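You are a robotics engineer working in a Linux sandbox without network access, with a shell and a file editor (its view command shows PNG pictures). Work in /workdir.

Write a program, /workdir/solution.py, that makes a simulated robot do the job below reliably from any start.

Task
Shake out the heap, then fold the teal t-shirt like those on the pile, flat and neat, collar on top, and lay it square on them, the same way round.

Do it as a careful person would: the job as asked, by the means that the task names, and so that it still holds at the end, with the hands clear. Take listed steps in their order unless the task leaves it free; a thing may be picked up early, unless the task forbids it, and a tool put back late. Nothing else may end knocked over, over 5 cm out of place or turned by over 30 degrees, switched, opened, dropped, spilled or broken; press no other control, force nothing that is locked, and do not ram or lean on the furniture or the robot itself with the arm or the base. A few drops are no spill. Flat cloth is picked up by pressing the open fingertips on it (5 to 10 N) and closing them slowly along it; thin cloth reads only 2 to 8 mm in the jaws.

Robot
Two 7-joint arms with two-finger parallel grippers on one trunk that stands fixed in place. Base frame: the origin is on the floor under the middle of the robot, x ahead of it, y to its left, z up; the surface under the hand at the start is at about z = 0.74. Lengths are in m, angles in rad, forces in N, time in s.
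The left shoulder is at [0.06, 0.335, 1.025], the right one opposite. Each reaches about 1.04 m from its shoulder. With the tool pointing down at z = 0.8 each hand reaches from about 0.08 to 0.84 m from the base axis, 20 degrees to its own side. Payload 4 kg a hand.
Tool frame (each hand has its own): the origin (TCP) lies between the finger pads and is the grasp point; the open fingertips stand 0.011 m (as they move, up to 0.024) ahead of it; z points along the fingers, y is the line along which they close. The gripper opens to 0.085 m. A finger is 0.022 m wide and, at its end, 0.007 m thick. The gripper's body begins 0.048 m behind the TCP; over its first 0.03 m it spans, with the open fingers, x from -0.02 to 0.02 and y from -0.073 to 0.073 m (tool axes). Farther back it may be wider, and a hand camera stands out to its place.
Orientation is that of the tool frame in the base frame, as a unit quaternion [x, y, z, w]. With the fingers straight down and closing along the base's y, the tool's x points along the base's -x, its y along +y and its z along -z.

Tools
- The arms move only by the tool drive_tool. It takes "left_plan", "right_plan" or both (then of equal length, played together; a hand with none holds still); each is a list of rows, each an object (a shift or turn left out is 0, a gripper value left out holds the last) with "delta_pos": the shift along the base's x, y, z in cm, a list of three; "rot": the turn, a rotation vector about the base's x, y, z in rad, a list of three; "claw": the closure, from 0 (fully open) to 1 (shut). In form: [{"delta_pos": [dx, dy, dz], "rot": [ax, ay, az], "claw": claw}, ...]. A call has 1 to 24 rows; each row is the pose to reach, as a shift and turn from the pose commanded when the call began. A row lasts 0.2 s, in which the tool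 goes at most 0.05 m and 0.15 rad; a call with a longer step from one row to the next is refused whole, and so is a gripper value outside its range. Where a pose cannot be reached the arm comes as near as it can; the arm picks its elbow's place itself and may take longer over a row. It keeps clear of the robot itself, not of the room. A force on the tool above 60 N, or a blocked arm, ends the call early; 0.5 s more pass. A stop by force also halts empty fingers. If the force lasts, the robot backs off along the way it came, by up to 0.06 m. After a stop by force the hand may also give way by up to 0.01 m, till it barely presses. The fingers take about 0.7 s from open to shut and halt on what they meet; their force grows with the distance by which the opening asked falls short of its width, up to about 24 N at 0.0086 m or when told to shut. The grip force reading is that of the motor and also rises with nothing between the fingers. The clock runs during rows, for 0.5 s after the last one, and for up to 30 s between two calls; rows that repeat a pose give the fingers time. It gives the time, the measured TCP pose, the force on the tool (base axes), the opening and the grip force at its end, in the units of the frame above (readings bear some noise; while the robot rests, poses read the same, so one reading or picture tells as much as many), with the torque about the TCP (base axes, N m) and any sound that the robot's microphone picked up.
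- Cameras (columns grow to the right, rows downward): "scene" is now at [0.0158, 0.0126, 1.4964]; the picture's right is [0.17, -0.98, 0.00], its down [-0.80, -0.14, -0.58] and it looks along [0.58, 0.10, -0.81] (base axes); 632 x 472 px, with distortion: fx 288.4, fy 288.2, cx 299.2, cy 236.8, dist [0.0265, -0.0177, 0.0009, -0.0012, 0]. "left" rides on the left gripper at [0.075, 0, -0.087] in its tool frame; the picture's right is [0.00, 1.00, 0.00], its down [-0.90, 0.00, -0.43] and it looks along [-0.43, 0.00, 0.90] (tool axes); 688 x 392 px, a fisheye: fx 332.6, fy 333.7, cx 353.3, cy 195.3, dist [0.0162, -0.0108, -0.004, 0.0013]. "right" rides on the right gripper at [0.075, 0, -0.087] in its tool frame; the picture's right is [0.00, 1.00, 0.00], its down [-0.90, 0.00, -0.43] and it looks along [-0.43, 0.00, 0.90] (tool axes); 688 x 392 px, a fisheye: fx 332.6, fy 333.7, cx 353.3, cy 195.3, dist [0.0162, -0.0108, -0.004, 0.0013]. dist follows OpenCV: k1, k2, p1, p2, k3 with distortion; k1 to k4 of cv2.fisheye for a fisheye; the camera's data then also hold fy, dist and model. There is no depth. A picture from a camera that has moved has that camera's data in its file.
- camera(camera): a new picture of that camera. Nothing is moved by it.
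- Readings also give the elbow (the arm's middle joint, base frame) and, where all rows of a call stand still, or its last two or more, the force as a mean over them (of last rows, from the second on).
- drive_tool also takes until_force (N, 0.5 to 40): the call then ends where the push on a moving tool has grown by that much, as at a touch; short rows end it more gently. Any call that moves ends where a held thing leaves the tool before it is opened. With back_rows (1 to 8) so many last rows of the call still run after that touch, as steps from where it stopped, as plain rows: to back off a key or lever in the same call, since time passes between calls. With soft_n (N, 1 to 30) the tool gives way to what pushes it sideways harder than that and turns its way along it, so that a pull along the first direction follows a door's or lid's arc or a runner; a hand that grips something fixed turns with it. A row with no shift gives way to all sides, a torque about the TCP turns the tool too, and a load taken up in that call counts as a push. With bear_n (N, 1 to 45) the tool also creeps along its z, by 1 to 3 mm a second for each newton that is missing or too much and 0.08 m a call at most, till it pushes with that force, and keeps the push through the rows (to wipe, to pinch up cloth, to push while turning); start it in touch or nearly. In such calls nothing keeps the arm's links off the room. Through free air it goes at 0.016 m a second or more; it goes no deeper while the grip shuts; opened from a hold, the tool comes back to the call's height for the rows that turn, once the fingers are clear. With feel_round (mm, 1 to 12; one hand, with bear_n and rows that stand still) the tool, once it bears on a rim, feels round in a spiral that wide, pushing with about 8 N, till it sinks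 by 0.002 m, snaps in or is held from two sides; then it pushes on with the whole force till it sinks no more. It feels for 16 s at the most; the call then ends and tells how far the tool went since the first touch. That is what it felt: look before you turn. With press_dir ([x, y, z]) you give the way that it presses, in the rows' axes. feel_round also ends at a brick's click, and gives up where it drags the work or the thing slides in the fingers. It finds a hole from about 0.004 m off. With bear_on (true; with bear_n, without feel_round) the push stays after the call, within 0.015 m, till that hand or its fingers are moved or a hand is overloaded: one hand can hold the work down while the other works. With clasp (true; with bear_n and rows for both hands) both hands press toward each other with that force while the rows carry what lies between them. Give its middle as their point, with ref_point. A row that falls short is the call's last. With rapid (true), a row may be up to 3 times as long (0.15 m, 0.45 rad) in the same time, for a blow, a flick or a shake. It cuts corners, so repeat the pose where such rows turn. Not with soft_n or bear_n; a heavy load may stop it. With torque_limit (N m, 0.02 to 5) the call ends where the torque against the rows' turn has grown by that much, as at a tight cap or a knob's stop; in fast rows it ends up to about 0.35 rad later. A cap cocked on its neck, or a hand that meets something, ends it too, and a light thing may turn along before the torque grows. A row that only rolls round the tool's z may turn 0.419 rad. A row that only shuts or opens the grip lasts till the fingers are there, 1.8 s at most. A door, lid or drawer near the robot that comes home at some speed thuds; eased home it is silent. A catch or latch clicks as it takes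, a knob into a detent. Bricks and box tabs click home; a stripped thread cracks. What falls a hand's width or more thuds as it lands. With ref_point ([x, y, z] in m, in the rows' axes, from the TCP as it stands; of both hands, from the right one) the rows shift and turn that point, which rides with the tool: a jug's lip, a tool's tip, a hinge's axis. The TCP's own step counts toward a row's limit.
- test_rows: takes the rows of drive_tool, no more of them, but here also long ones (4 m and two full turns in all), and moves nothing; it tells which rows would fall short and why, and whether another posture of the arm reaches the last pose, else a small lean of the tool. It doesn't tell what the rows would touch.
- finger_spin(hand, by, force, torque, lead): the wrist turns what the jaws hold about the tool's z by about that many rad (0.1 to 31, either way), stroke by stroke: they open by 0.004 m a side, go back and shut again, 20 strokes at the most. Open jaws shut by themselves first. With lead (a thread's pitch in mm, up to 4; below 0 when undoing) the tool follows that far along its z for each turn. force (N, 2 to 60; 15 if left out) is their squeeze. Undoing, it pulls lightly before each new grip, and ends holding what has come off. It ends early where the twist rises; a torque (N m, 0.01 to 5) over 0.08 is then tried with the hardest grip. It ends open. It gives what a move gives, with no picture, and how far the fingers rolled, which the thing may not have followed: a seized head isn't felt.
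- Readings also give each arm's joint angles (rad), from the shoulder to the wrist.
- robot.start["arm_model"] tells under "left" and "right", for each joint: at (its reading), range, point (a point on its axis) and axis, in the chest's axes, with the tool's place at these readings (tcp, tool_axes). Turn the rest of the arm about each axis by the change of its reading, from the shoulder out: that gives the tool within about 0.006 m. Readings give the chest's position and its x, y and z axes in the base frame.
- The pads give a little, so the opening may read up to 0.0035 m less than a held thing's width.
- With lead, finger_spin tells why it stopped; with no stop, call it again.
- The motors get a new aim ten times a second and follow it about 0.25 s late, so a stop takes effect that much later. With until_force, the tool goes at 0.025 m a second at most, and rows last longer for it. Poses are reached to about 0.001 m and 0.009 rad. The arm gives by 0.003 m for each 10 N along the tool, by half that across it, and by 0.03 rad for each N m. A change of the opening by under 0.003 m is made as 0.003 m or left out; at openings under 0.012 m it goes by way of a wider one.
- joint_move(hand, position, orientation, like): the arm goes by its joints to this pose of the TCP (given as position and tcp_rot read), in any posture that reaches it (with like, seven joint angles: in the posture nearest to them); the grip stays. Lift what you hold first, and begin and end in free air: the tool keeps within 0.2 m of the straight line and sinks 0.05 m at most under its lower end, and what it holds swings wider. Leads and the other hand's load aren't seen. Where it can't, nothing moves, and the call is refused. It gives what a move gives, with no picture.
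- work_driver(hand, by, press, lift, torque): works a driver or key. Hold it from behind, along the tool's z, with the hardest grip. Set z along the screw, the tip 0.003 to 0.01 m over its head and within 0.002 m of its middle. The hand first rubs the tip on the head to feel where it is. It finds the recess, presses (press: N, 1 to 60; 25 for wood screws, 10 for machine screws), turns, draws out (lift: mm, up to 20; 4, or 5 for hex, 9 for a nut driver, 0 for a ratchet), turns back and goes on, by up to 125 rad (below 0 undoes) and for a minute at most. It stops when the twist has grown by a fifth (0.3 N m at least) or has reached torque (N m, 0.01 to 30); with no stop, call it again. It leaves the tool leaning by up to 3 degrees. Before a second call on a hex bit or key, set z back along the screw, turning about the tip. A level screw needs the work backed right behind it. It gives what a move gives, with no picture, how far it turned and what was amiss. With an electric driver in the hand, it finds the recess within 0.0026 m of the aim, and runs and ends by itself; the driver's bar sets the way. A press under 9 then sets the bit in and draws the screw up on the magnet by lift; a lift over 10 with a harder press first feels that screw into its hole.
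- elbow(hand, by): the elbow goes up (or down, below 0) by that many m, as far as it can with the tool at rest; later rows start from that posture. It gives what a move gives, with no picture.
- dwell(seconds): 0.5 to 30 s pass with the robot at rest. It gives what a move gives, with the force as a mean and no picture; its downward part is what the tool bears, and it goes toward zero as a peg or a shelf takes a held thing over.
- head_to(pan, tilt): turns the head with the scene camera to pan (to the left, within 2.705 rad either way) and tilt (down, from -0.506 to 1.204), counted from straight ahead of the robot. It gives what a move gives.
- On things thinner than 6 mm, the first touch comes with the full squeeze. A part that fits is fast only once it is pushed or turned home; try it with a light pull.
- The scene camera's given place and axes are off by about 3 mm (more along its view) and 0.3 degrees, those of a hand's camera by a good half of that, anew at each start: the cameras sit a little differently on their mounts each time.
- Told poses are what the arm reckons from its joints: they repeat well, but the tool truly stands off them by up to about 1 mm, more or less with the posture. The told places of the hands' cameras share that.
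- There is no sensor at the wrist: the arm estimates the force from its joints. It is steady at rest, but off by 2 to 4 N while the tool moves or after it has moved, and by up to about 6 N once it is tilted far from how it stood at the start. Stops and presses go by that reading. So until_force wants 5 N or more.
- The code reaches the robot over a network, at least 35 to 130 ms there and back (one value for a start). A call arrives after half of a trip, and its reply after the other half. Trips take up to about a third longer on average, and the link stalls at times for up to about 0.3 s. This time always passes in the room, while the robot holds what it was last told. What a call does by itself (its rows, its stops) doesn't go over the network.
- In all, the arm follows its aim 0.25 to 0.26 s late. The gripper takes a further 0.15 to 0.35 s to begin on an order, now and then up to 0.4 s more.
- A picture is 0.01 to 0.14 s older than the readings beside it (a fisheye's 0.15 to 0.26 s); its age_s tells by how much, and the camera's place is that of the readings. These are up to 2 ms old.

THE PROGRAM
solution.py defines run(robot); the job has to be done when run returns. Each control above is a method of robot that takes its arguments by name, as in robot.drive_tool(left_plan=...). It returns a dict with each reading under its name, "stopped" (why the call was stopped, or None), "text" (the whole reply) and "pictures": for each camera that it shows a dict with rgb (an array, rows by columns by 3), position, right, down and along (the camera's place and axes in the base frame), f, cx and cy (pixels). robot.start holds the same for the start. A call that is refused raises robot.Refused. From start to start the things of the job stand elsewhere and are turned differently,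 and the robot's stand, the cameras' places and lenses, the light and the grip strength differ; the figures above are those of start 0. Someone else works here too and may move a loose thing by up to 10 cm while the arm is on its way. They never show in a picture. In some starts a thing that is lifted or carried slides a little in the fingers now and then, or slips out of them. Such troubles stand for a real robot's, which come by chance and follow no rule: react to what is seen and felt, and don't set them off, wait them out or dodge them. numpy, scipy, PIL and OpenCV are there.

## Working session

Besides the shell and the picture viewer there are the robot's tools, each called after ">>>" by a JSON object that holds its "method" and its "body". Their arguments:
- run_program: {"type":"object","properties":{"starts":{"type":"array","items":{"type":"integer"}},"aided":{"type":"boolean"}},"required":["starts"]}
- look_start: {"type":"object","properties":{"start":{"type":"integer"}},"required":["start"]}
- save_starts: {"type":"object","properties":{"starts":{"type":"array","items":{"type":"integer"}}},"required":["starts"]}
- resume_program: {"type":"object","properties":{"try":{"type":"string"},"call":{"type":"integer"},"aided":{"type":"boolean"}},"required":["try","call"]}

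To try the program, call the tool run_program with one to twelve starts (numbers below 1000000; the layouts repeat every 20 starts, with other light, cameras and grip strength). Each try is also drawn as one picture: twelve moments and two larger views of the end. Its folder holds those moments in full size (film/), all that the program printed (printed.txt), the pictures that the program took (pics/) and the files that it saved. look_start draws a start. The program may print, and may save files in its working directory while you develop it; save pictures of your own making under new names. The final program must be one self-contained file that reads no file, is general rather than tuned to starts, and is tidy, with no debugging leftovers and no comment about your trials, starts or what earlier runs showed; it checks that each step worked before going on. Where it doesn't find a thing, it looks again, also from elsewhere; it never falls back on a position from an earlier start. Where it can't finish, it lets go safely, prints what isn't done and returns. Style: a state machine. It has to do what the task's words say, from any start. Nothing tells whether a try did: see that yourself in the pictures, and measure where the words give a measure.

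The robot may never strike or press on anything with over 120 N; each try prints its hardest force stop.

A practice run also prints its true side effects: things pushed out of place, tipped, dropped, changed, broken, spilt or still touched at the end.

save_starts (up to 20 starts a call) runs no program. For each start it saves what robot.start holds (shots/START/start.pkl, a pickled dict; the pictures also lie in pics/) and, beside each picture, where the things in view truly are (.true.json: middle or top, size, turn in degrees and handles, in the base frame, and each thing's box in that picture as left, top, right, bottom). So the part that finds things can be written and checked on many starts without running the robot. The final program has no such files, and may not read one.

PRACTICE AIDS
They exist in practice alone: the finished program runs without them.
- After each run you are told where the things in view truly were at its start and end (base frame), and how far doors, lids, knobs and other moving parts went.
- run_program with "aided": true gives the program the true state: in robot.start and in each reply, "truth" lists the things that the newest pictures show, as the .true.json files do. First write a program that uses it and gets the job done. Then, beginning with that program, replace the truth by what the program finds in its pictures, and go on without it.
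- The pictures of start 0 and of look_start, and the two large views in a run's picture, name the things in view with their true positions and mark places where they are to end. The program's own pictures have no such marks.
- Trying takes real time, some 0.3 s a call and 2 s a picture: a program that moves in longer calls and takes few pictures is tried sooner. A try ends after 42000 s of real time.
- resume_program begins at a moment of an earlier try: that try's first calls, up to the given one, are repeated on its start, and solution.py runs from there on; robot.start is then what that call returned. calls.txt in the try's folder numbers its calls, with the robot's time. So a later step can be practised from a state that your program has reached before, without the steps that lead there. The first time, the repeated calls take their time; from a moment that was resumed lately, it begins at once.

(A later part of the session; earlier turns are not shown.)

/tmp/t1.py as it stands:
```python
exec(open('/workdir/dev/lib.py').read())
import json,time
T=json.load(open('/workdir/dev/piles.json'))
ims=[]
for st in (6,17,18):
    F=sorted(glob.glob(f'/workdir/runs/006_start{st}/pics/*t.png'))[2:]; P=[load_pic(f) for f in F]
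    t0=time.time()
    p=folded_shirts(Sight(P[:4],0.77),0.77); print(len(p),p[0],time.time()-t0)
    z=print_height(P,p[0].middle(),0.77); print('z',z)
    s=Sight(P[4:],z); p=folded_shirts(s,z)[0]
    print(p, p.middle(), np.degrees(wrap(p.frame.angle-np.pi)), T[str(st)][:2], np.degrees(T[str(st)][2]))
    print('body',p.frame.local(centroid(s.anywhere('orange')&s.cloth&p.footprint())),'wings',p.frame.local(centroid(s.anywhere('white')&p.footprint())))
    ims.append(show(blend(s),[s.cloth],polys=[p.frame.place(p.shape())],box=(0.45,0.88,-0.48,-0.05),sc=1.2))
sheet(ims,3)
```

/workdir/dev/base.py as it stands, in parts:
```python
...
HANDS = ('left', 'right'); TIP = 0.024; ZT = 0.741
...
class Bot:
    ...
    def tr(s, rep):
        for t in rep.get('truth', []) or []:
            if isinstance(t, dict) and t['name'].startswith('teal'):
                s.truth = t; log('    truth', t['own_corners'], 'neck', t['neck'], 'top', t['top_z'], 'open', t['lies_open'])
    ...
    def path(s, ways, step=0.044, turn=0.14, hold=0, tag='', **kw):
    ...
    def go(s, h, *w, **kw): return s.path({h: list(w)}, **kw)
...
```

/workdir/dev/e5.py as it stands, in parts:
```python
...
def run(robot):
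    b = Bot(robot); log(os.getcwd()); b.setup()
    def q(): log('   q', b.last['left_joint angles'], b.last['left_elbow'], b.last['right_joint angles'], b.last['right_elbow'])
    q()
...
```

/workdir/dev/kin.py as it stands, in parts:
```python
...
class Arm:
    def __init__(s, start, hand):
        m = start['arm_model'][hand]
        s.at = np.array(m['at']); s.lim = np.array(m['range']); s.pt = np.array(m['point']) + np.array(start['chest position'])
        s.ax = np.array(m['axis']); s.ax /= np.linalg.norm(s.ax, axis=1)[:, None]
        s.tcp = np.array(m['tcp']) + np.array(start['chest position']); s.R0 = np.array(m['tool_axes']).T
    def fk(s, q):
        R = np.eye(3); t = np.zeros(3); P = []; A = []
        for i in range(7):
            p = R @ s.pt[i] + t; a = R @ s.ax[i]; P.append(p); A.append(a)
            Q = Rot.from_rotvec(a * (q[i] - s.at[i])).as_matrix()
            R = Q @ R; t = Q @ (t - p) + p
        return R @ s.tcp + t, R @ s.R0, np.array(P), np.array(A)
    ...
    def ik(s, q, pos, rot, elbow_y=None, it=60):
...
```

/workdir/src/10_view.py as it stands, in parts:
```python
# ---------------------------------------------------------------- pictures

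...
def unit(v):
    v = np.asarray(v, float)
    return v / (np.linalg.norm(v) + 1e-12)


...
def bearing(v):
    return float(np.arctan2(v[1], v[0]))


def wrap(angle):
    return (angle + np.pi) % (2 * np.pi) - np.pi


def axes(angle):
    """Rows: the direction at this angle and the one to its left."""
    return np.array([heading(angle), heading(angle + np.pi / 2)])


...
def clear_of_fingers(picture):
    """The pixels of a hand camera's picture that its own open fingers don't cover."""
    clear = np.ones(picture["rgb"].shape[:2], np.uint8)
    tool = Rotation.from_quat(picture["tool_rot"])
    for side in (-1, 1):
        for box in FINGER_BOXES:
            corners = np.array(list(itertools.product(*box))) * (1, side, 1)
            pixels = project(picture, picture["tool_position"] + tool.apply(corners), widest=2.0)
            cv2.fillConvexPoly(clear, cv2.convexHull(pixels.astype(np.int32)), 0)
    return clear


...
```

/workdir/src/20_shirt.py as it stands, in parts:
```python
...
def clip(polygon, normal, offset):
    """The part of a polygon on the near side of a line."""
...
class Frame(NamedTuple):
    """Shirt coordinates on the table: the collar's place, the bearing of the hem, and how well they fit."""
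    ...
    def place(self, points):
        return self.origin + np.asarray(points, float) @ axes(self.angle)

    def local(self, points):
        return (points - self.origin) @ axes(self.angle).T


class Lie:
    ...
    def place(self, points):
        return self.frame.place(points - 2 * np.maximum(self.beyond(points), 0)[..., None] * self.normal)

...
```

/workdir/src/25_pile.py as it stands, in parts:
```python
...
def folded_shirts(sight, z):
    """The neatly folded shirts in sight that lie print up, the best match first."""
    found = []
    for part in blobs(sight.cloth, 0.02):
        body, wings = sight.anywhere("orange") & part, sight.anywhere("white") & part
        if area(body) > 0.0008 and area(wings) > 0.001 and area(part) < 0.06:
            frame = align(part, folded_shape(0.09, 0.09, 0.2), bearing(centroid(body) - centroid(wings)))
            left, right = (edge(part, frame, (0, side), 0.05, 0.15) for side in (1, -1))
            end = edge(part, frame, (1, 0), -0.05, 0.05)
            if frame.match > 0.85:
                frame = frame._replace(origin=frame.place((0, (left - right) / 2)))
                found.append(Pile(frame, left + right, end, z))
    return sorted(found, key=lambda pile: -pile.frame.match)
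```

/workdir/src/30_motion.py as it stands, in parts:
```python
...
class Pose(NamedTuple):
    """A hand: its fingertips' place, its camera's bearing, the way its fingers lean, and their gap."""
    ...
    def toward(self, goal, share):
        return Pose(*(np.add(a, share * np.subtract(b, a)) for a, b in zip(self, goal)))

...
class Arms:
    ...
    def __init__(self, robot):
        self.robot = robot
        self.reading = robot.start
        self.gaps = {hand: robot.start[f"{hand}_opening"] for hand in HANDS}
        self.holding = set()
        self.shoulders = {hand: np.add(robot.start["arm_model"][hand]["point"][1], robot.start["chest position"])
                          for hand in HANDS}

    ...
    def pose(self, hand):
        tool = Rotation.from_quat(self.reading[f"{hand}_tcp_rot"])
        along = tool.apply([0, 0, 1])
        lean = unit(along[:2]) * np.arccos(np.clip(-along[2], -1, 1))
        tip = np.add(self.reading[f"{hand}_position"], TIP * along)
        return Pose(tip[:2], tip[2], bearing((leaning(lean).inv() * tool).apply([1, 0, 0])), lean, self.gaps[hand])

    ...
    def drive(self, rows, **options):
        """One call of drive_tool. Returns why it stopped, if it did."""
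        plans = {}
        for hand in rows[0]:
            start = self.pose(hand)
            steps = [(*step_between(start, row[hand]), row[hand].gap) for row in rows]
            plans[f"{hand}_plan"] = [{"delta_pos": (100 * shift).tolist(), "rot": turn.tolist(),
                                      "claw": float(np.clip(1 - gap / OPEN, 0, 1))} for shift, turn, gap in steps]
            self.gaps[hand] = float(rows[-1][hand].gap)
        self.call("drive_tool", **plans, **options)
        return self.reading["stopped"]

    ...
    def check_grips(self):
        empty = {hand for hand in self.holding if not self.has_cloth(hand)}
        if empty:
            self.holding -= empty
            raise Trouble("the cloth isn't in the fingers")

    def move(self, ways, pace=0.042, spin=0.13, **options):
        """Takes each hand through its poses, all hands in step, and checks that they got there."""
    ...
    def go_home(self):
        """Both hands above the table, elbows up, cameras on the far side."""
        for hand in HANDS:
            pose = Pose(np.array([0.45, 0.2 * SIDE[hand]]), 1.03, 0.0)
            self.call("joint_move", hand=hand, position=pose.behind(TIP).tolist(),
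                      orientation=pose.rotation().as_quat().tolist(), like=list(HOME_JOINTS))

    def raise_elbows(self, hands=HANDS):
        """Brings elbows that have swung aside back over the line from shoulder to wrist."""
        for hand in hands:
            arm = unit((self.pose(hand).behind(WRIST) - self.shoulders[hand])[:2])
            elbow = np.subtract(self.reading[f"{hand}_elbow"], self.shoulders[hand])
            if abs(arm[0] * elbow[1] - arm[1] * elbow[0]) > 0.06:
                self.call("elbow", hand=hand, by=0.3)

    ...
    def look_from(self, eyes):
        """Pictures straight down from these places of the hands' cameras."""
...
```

```bash
cd /workdir && sed -i 's/orange = (blue < -0.55) \& (green < -0.25)/orange = (blue < -0.36) \& (green < -0.2)/' src/10_view.py && sed -i 's/folded_shape(0.09, 0.09, 0.2)/folded_shape(0.083, 0.083, 0.188)/' src/25_pile.py && python3 /tmp/t1.py
cat > src/40_cloth.py <<'E'
# ---------------------------------------------------------------- handling cloth

HOVER = 0.06
PRESS = 7.0
HANG = 0.39                                   # a height from which the whole shirt hangs free


class Grip(NamedTuple):
    """Where the open fingers are set down, and where they meet."""

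    start: Pose
    end: np.ndarray


def turn_across(axis, wanted):
    """The hand's turn, near the wanted one, at which its fingers close along an axis."""
    turn = wanted + wrap(2 * (bearing(axis) + np.pi / 2 - wanted)) / 2
    return turn - np.pi * np.sign(turn) if abs(turn) > MOST_TURN else turn


def edge_grip(point, inward, turn, z=TABLE_Z + 0.005, depth=0.02, margin=0.013):
    """One finger stays on the cloth while the other sweeps the edge against it."""
    start = Pose(point + (depth - margin) / 2 * inward, z, turn_across(inward, turn), gap=depth + margin)
    return Grip(start, point + depth * inward)


def tip_grip(point, outward, turn):
    """The fingers close on a pointed end from both sides."""
    start = Pose(point - 0.014 * outward, TABLE_Z + 0.006, turn_across(outward[::-1] * (1, -1), turn), gap=0.045)
    return Grip(start, start.xy)


class Hold(NamedTuple):
    """Cloth between both hands: their distance, and each one's turn while they face straight ahead."""

    span: float
    turns: dict

    def poses(self, centre, z, facing=0.0, lean=0.0):
        ahead, left = axes(facing)
        return {hand: Pose(centre + SIDE[hand] * self.span / 2 * left, z,
                           np.clip(turn + facing, -MOST_TURN, MOST_TURN), lean * ahead)
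                for hand, turn in self.turns.items()}

    def ways(self, *stations):
        return in_turn(*(self.poses(*station) for station in stations))


def in_turn(*poses):
    """Each hand's way through a series of poses of all hands."""
    return {hand: [step[hand] for step in poses] for hand in poses[0]}


def facing_of(poses):
    return wrap(bearing(poses["left"].xy - poses["right"].xy) - np.pi / 2)


class Folder(Arms):
    """The ways in which the hands pick up, shake, lay and fold cloth."""

    def poses(self, hands=HANDS):
        return {hand: self.pose(hand) for hand in hands}

    def hover(self, grips, clear=HOVER):
        """Brings the open fingers over their grips; a hand that must pass under the other arm comes in low."""
        above = {hand: grip.start.but(z=grip.start.z + HOVER) for hand, grip in grips.items()}
        aside = {hand: pose.but(z=TABLE_Z + clear + 0.02) for hand, pose in above.items()}
        if len(grips) == 2:
            near, far = sorted(grips, key=lambda hand: above[hand].xy[0])
            crossing = 0.22 - SIDE[near] * (above[near].xy[1] - above[far].xy[1])
            aside[near] = aside[near].but(xy=above[near].xy + (0, SIDE[near] * np.clip(crossing, 0, 0.2)))
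        self.move(in_turn(aside, above))
        self.raise_elbows(grips)

    def pinch(self, grips):
        """Presses the fingertips on the cloth, closes them along it and checks that they hold it."""
        self.move({hand: [grip.start] for hand, grip in grips.items()}, pace=0.03)
        self.drive([self.poses(grips)] * 3, bear_n=PRESS)
        down = self.poses(grips)
        shut = {hand: pose.but(xy=grips[hand].end, gap=0.0) for hand, pose in down.items()}
        rows = [{hand: pose.toward(shut[hand], share) for hand, pose in down.items()}
                for share in (0.2, 0.4, 0.6, 0.8, 1, 1, 1)]
        if self.drive(rows, bear_n=PRESS):
            self.drive([{hand: self.pose(hand).but(xy=pose.xy, gap=0.0) for hand, pose in shut.items()}] * 3)
        self.holding = set(grips)
        self.move({hand: [pose.but(z=pose.z + 0.008)] for hand, pose in self.poses(grips).items()})

    def release(self, away, gap=0.03):
        """Opens the fingers and draws them off the cloth's edge, then up."""
        now = self.poses(self.holding)
        self.holding = set()
        self.move({hand: [pose.but(gap=gap), pose.but(gap=gap, xy=pose.xy + 0.012 * away, z=pose.z + 0.02),
                          pose.but(gap=gap, xy=pose.xy + 0.02 * away, z=pose.z + HOVER, lean=np.zeros(2))]
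                   for hand, pose in now.items()})

    def part(self):
        """Takes a hand that is under the other arm out to its own side."""
        now = self.poses()
        near, far = sorted(HANDS, key=lambda hand: now[hand].xy[0])
        crossing = 0.22 - SIDE[near] * (now[near].xy[1] - now[far].xy[1])
        if crossing > 0.1:
            out = now[near].xy + (0, SIDE[near] * min(crossing, 0.25))
            self.move({near: [now[near].but(xy=out, lean=np.zeros(2))]})

    def stretch(self, hold, centre, z, most):
        """Parts the hands until the cloth between them is taut."""
        stopped = self.drive(self.rows(hold._replace(span=most).ways((centre, z)), 0.042, 0.13), until_force=6)
        self.check_grips()
        now = self.poses()
        return hold._replace(span=np.linalg.norm(now["left"].xy - now["right"].xy) - (0.035 if stopped else 0.02))

    def shake(self, hold, centre, z):
        rest = hold.poses(centre, z)
        flicks = [hold.poses(centre + (0.03 * way, 0), z + 0.045 * way) for way in (1, -1) * 4]
        self.move(in_turn(rest))
        self.move(in_turn(*flicks, *[rest] * 4), pace=0.14, rapid=True)

    def trail(self, hold, end, facing, way, height):
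        """Lowers the hanging cloth while moving along a way, so that it trails out flat, and lets go."""
        self.move(hold.ways((end - (height + 0.02) * way, TABLE_Z + height, facing),
                            (end - (height - 0.04) * way, TABLE_Z + height - 0.03, facing),
                            (end - 0.07 * way, TABLE_Z + 0.035, facing), (end, TABLE_Z + 0.008, facing)))
        self.release(way)

    def fold_over(self, landings, z, lean):
        """Carries the held edge over in an arc to where it is to land, and lets go."""
        ways = {}
        for hand, start in self.poses(landings).items():
            across = landings[hand] - start.xy
            ways[hand] = [start.but(xy=start.xy + across * (1 - np.cos(angle)) / 2,
                                    z=start.z + (z - start.z) * angle / np.pi
                                    + 0.43 * np.linalg.norm(across) * np.sin(angle),
                                    lean=-lean * unit(across) * angle / np.pi)
                          for angle in np.linspace(0, np.pi, 9)[1:]]
        self.move(ways, pace=0.035)
        self.release(unit(across), gap=0.022)


E
cat > dev/mock.py <<'E'
import sys,pickle; sys.path.insert(0,'/workdir/dev')
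exec(open('/workdir/dev/lib.py').read())
from kin import Arm
def segdist(a,b,c,d):
    t=np.linspace(0,1,14)[:,None]
    return np.linalg.norm((a+t*(b-a))[:,None]-(c+t*(d-c))[None],axis=2).min()
class Mock:
    class Refused(Exception): pass
    def __init__(s,start=0):
        s.st=pickle.load(open(f'/workdir/shots/{start}/start.pkl','rb')); s.A={h:Arm(s.st,h) for h in HANDS}
        s.q={h:np.array(s.st[h+'_joint angles']) for h in HANDS}; s.gap={h:0.085 for h in HANDS}; s.t=0; s.reset(); s.start=s.read()
    def reset(s): s.clear=9; s.ey=9; s.short=0; s.lean=0; s.j7=0; s.j6=0; s.lyy=-9; s.at=None
    def report(s,tag=''):
        print('%-14s clear %.3f right elbow y %.3f left %.3f short %.3f lean %.2f j6 %.2f j7 %.2f t %.0f'%(tag,s.clear,s.ey,s.lyy,s.short,s.lean,s.j6,s.j7,s.t), s.at if s.clear<0.035 else ''); s.reset()
    def read(s):
        r={'stopped':None,'text':'','time':s.t,'arm_model':s.st['arm_model'],'chest position':s.st['chest position']}
        for h in HANDS:
            p,R,P,_=s.A[h].fk(s.q[h]); r.update({h+'_position':p,h+'_tcp_rot':Rotation.from_matrix(R).as_quat(),h+'_elbow':P[3],h+'_opening':max(s.gap[h],0.003),h+'_force':[0,0,0],h+'_joint angles':s.q[h]})
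        return r
    def caps(s,h):
        t,R,P,_=s.A[h].fk(s.q[h]); cam=t+R@[0.07,0,-0.11]; w=s.gap[h]/2+0.02
        return [(P[1],P[3],0.055),(P[3],P[5],0.05),(P[5],t+R@[0,0,-0.09],0.048),(cam+R@[0,0.03,0],cam-R@[0,0.03,0],0.03),(t+R@[0,0,-0.09],t+R@[0,0,0.02],0.02),(t+R@[0,w,-0.06],t+R@[0,-w,-0.06],0.015)],P,R,t
    def watch(s):
        a,Pl,Rl,tl=s.caps('left'); b,Pr,Rr,tr=s.caps('right')
        c=min((segdist(p,q,u,v)-r-k,i,j) for i,(p,q,r) in enumerate(a) for j,(u,v,k) in enumerate(b))
        if c[0]<s.clear: s.clear=c[0]; s.at=(c[1:],tl.round(2),tr.round(2))
        s.ey=min(s.ey,Pr[3][1],Pr[5][1],b[3][0][1]+0.02,b[3][1][1]+0.02); s.lyy=max(s.lyy,Pl[3][1])
        s.lean=max(s.lean,np.arccos(min(1,-Rl[2,2])),np.arccos(min(1,-Rr[2,2]))); s.j7=max(s.j7,*[abs(s.q[h][6]) for h in HANDS]); s.j6=max(s.j6,*[abs(s.q[h][5]) for h in HANDS])
    def drive_tool(s,left_plan=None,right_plan=None,rapid=False,**kw):
        plans={h:p for h,p in (('left',left_plan),('right',right_plan)) if p}; base={h:s.A[h].fk(s.q[h])[:2] for h in plans}
        n=len(next(iter(plans.values()))); assert 1<=n<=24; last={h:(np.zeros(3),Rotation.identity()) for h in plans}; k=3 if rapid else 1
        for i in range(n):
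            for h,p in plans.items():
                d=np.array(p[i]['delta_pos'])/100; R=Rotation.from_rotvec(p[i]['rot'])
                if np.linalg.norm(d-last[h][0])>0.05*k or (R*last[h][1].inv()).magnitude()>0.15*k: raise s.Refused('step too long')
                last[h]=(d,R); s.gap[h]=0.085*(1-p[i]['claw'])
                s.q[h],e=s.A[h].ik(s.q[h],base[h][0]+d,R.as_matrix()@base[h][1],it=25); s.short=max(s.short,e)
            s.watch()
        s.t+=0.2*n+0.5
        return s.read()
    def joint_move(s,hand,position,orientation,like):
        s.q[hand],e=s.A[hand].ik(like,np.array(position),Rotation.from_quat(orientation).as_matrix()); s.t+=8; return s.read()
    def elbow(s,hand,by):
        p,R,P,_=s.A[hand].fk(s.q[hand]); u=unit(P[5]-P[1]); e=P[3]-P[1]; a=e@u; r=e-a*u; up=unit(np.array([0,0,1.])-u[2]*u); sw=np.arctan2(np.cross(up,r)@u,up@r)
        for k in np.linspace(sw,np.clip(sw,-0.17,0.17),5):
            y=(P[1]+a*u+Rotation.from_rotvec(u*k).apply(up)*np.linalg.norm(r))[1]; s.q[hand],_=s.A[hand].ik(s.q[hand],p,R,y)
        s.t+=1.4; return s.read()
    def camera(s,camera): return {'pictures':{camera:{}}}
E
cat > /tmp/m1.py <<'E'
exec(open('/workdir/dev/mock.py').read())
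def look(f,x,y): f.part(); f.look_from({h:np.array([x,y+0.13*SIDE[h],TABLE_Z+0.5]) for h in HANDS})
for beta,c in ((0,(0.275,0.09)),(8,(0.28,0.06)),(15,(0.28,0.03)),(22,(0.28,0.0))):
    print('beta',beta)
    m=Mock(); f=Folder(m); f.go_home(); look(f,0.45,0.08); m.report('look')
    fr=Frame(np.array(c),np.radians(beta)); d,n=axes(fr.angle)
    for sg in (1,-1):
        g={'left':edge_grip(fr.place((0.365,sg*0.144)),-sg*n,0),'right':edge_grip(fr.place((0.1,sg*0.215)),-sg*n,0)}
        f.hover(g); m.report('hover'); f.pinch(g); m.report('pinch')
        f.fold_over({h:fr.place(fr.local(g[h].end)*(1,-1)+(0,sg*0.172)) for h in g},TABLE_Z+0.016,0.35); m.report('fold %d'%sg)
        look(f,0.45,0.08); m.report('look')
    g={h:edge_grip(fr.place((0.378,SIDE[h]*0.068)),-d,SIDE[h]*np.pi/2) for h in HANDS}
    f.hover(g); f.pinch(g); m.report('hem pinch')
    f.fold_over({h:fr.place((0.04,SIDE[h]*0.068)) for h in g},TABLE_Z+0.03,0.35); m.report('hem fold')
    look(f,0.42,0.08); m.report('look')
E
python3 /tmp/m1.py
```

```text
1 Pile(frame=Frame(origin=array([ 0.756, -0.18 ]), angle=np.float64(-2.6670761185117846), match=np.float64(0.900908574673481)), width=0.17626821086050481, length=0.1810890351362697, top=0.77) 0.18732762336730957
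z 0.7756779174662957
Pile(frame=Frame(origin=array([ 0.753, -0.185]), angle=np.float64(-2.6286593954397297), match=np.float64(0.9518496770405167)), width=0.16919254781873322, length=0.18789459326125535, top=np.float64(0.7756779174662957)) [ 0.671 -0.231] 29.38891086389297 [0.668, -0.225] 28.0
body [ 0.156 -0.011] wings [ 0.109 -0.008]
1 Pile(frame=Frame(origin=array([ 0.789, -0.339]), angle=np.float64(2.9437574157582462), match=np.float64(0.9080932784636488)), width=0.18024961282261237, length=0.18875232422530494, top=0.77) 0.14890384674072266
z 0.7862296164990712
Pile(frame=Frame(origin=array([ 0.787, -0.339]), angle=np.float64(2.95423547394817), match=np.float64(0.9195671248903188)), width=0.16467225369726737, length=0.18581968802513077, top=np.float64(0.7862296164990712)) [ 0.696 -0.322] -10.734775654939382 [0.694, -0.325] -8.0
body [ 0.155 -0.002] wings [ 0.109 -0.001]
1 Pile(frame=Frame(origin=array([ 0.708, -0.319]), angle=np.float64(2.5967694402096786), match=np.float64(0.9117647058823529)), width=0.17380243753856012, length=0.1902552972973209, top=0.77) 0.13930940628051758
z 0.7774863622481715
Pile(frame=Frame(origin=array([ 0.709, -0.324]), angle=np.float64(2.5924880874253127), match=np.float64(0.9462930531231757)), width=0.16612220138248024, length=0.18892490159182554, top=np.float64(0.7774863622481715)) [ 0.629 -0.274] -31.461374152586796 [0.625, -0.271] -29.999999999999996
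body [ 0.16  -0.006] wings [ 0.114 -0.003]
beta 0
look           clear 0.105 right elbow y -0.306 left 0.357 short 0.000 lean 0.45 j6 1.30 j7 1.00 t 18 
hover          clear 0.008 right elbow y -0.286 left 0.342 short 0.000 lean 0.40 j6 1.46 j7 1.17 t 21 ((0, 1), array([0.64, 0.23, 0.83]), array([0.37, 0.3 , 0.83]))
pinch          clear 0.015 right elbow y 0.005 left 0.277 short 0.000 lean 0.00 j6 1.39 j7 1.17 t 26 ((0, 1), array([0.64, 0.23, 0.8 ]), array([0.37, 0.3 , 0.8 ]))
fold 1         clear -0.007 right elbow y -0.232 left 0.259 short 0.000 lean 0.35 j6 1.32 j7 1.17 t 31 ((0, 1), array([0.64, 0.2 , 0.8 ]), array([0.37, 0.25, 0.84]))
look           clear 0.105 right elbow y -0.303 left 0.365 short 0.000 lean 0.45 j6 1.21 j7 1.01 t 35 
hover          clear 0.108 right elbow y -0.318 left 0.342 short 0.000 lean 0.41 j6 1.42 j7 0.96 t 38 
pinch          clear 0.113 right elbow y -0.219 left 0.130 short 0.000 lean 0.00 j6 1.32 j7 0.67 t 43 
fold -1        clear 0.012 right elbow y -0.198 left 0.284 short 0.000 lean 0.35 j6 1.42 j7 1.09 t 48 ((1, 1), array([0.64, 0.06, 0.84]), array([0.37, 0.13, 0.84]))
look           clear 0.030 right elbow y -0.298 left 0.362 short 0.000 lean 0.45 j6 1.20 j7 0.98 t 52 ((1, 1), array([0.64, 0.06, 0.84]), array([0.37, 0.09, 0.84]))
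hem pinch      clear 0.036 right elbow y -0.281 left 0.349 short 0.000 lean 0.41 j6 1.40 j7 2.03 t 61 Traceback (most recent call last):
  File "/tmp/m1.py", line 14, in <module>
    f.fold_over({h:fr.place((0.04,SIDE[h]*0.068)) for h in g},TABLE_Z+0.03,0.35); m.report('hem fold')
    ~~~~~~~~~~~^^^^^^^^^^^^^^^^^^^^^^^^^^^^^^^^^^^^^^^^^^^^^^^^^^^^^^^^^^^^^^^^^
  File "/workdir/src/40_cloth.py", line 135, in fold_over
    self.move(ways, pace=0.035)
    ~~~~~~~~~^^^^^^^^^^^^^^^^^^
  File "/workdir/src/30_motion.py", line 130, in move
    raise Trouble(f"a hand didn't get to its place ({stopped or 'it fell short'})")
Trouble: a hand didn't get to its place (it fell short)
```

```bash
cd /workdir && cat > /tmp/m1.py <<'E'
exec(open('/workdir/dev/mock.py').read())
def look(f,x,y): f.part(); f.look_from({h:np.array([x,y+0.13*SIDE[h],TABLE_Z+0.5]) for h in HANDS})
for beta,c in ((-10,(0.28,0.12)),(0,(0.275,0.08)),(10,(0.28,0.05)),(20,(0.28,0.01))):
  fr=Frame(np.array(c),np.radians(beta)); d,n=axes(fr.angle)
  for sg in (1,-1):
    for far in HANDS:
      near=[h for h in HANDS if h!=far][0]
      m=Mock(); f=Folder(m); f.go_home(); look(f,0.45,0.08); m.reset()
      g={far:edge_grip(fr.place((0.365,sg*0.144)),-sg*n,0),near:edge_grip(fr.place((0.1,sg*0.215)),-sg*n,0)}
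      try:
        f.hover(g); c0=m.clear; m.reset(); f.pinch(g); c1,l1=m.clear,m.lean; m.reset()
        f.fold_over({h:fr.place(fr.local(g[h].end)*(1,-1)+(0,sg*0.172)) for h in g},TABLE_Z+0.016,0.3); c2,l2=m.clear,m.lean; m.reset()
        look(f,0.45,0.08); print(beta,'flap',sg,'far',far,'hover %.3f pinch %.3f lean %.2f fold %.3f lean %.2f look %.3f ey %.2f'%(c0,c1,l1,c2,l2,m.clear,m.ey))
      except Trouble as e: print(beta,sg,far,e,m.short,m.q)
  m=Mock(); f=Folder(m); f.go_home(); look(f,0.45,0.08); m.reset()
  g={h:edge_grip(fr.place((0.378,SIDE[h]*0.068)),-d,SIDE[h]*np.pi/2) for h in HANDS}
  f.hover(g); m.reset(); f.pinch(g); m.report('hem pinch')
  try: f.fold_over({h:fr.place((0.04,SIDE[h]*0.068)) for h in g},TABLE_Z+0.03,0.3); m.report('hem fold')
  except Trouble as e: print(e,m.short,m.q,f.poses())
E
python3 /tmp/m1.py
```

```text
-10 flap 1 far left hover 0.003 pinch 0.012 lean 0.07 fold -0.026 lean 0.30 look 0.089 ey -0.30
-10 flap 1 far right hover 0.107 pinch 0.107 lean 0.27 fold 0.054 lean 0.30 look 0.086 ey -0.30
-10 flap -1 far left hover 0.101 pinch 0.103 lean 0.00 fold -0.002 lean 0.30 look 0.012 ey -0.29
-10 flap -1 far right hover 0.060 pinch 0.070 lean 0.00 fold 0.051 lean 0.30 look 0.105 ey -0.30
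hem pinch      clear 0.036 right elbow y -0.137 left 0.201 short 0.000 lean 0.00 j6 1.19 j7 2.17 t 26 
a hand didn't get to its place (it fell short) 0.04702068708642046 {'left': array([ 0.914,  0.464,  0.352,  2.531,  0.173, -0.161, -2.189]), 'right': array([ 1.462,  0.677,  0.375,  1.946,  0.13 ,  0.489, -3.03 ])} {'left': Pose(xy=array([0.36 , 0.159]), z=np.float64(0.7801713220511303), turn=1.390890629521452, lean=array([ 0.342, -0.086]), gap=0.0), 'right': Pose(xy=array([0.308, 0.046]), z=np.float64(0.7709999972990367), turn=-1.7453292466801877, lean=array([ 0.295, -0.052]), gap=0.0)}
0 flap 1 far left hover 0.007 pinch 0.015 lean 0.00 fold -0.006 lean 0.30 look 0.105 ey -0.30
0 flap 1 far right hover 0.101 pinch 0.102 lean 0.27 fold 0.023 lean 0.30 look 0.053 ey -0.30
0 flap -1 far left hover 0.108 pinch 0.120 lean 0.00 fold 0.018 lean 0.30 look 0.040 ey -0.30
0 flap -1 far right hover 0.023 pinch 0.036 lean 0.00 fold 0.013 lean 0.30 look 0.105 ey -0.30
hem pinch      clear 0.036 right elbow y -0.133 left 0.202 short 0.000 lean 0.00 j6 1.27 j7 2.06 t 26 
hem fold       clear 0.036 right elbow y -0.171 left 0.260 short 0.001 lean 0.30 j6 1.17 j7 2.91 t 31 
10 flap 1 far left hover 0.011 pinch 0.020 lean 0.00 fold 0.009 lean 0.30 look 0.105 ey -0.30
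10 flap 1 far right hover 0.095 pinch 0.096 lean 0.28 fold -0.016 lean 0.30 look 0.018 ey -0.30
10 flap -1 far left hover 0.108 pinch 0.121 lean 0.00 fold 0.041 lean 0.30 look 0.065 ey -0.30
10 flap -1 far right hover -0.025 pinch -0.011 lean 0.00 fold -0.032 lean 0.30 look 0.105 ey -0.30
hem pinch      clear 0.036 right elbow y -0.118 left 0.213 short 0.000 lean 0.00 j6 1.40 j7 1.94 t 26 
hem fold       clear 0.036 right elbow y -0.185 left 0.240 short 0.000 lean 0.30 j6 1.27 j7 2.91 t 31 
20 flap 1 far left hover 0.020 pinch 0.026 lean 0.00 fold 0.031 lean 0.30 look 0.092 ey -0.30
20 flap 1 far right hover 0.096 pinch 0.097 lean 0.23 fold -0.049 lean 0.30 look -0.016 ey -0.30
20 flap -1 far left hover 0.108 pinch 0.121 lean 0.00 fold 0.070 lean 0.30 look 0.096 ey -0.30
20 flap -1 far right hover -0.063 pinch -0.053 lean 0.00 fold -0.072 lean 0.30 look 0.093 ey -0.30
hem pinch      clear 0.038 right elbow y -0.110 left 0.218 short 0.000 lean 0.03 j6 1.38 j7 1.96 t 27 
hem fold       clear 0.036 right elbow y -0.210 left 0.224 short 0.000 lean 0.30 j6 1.29 j7 3.05 t 32 
```

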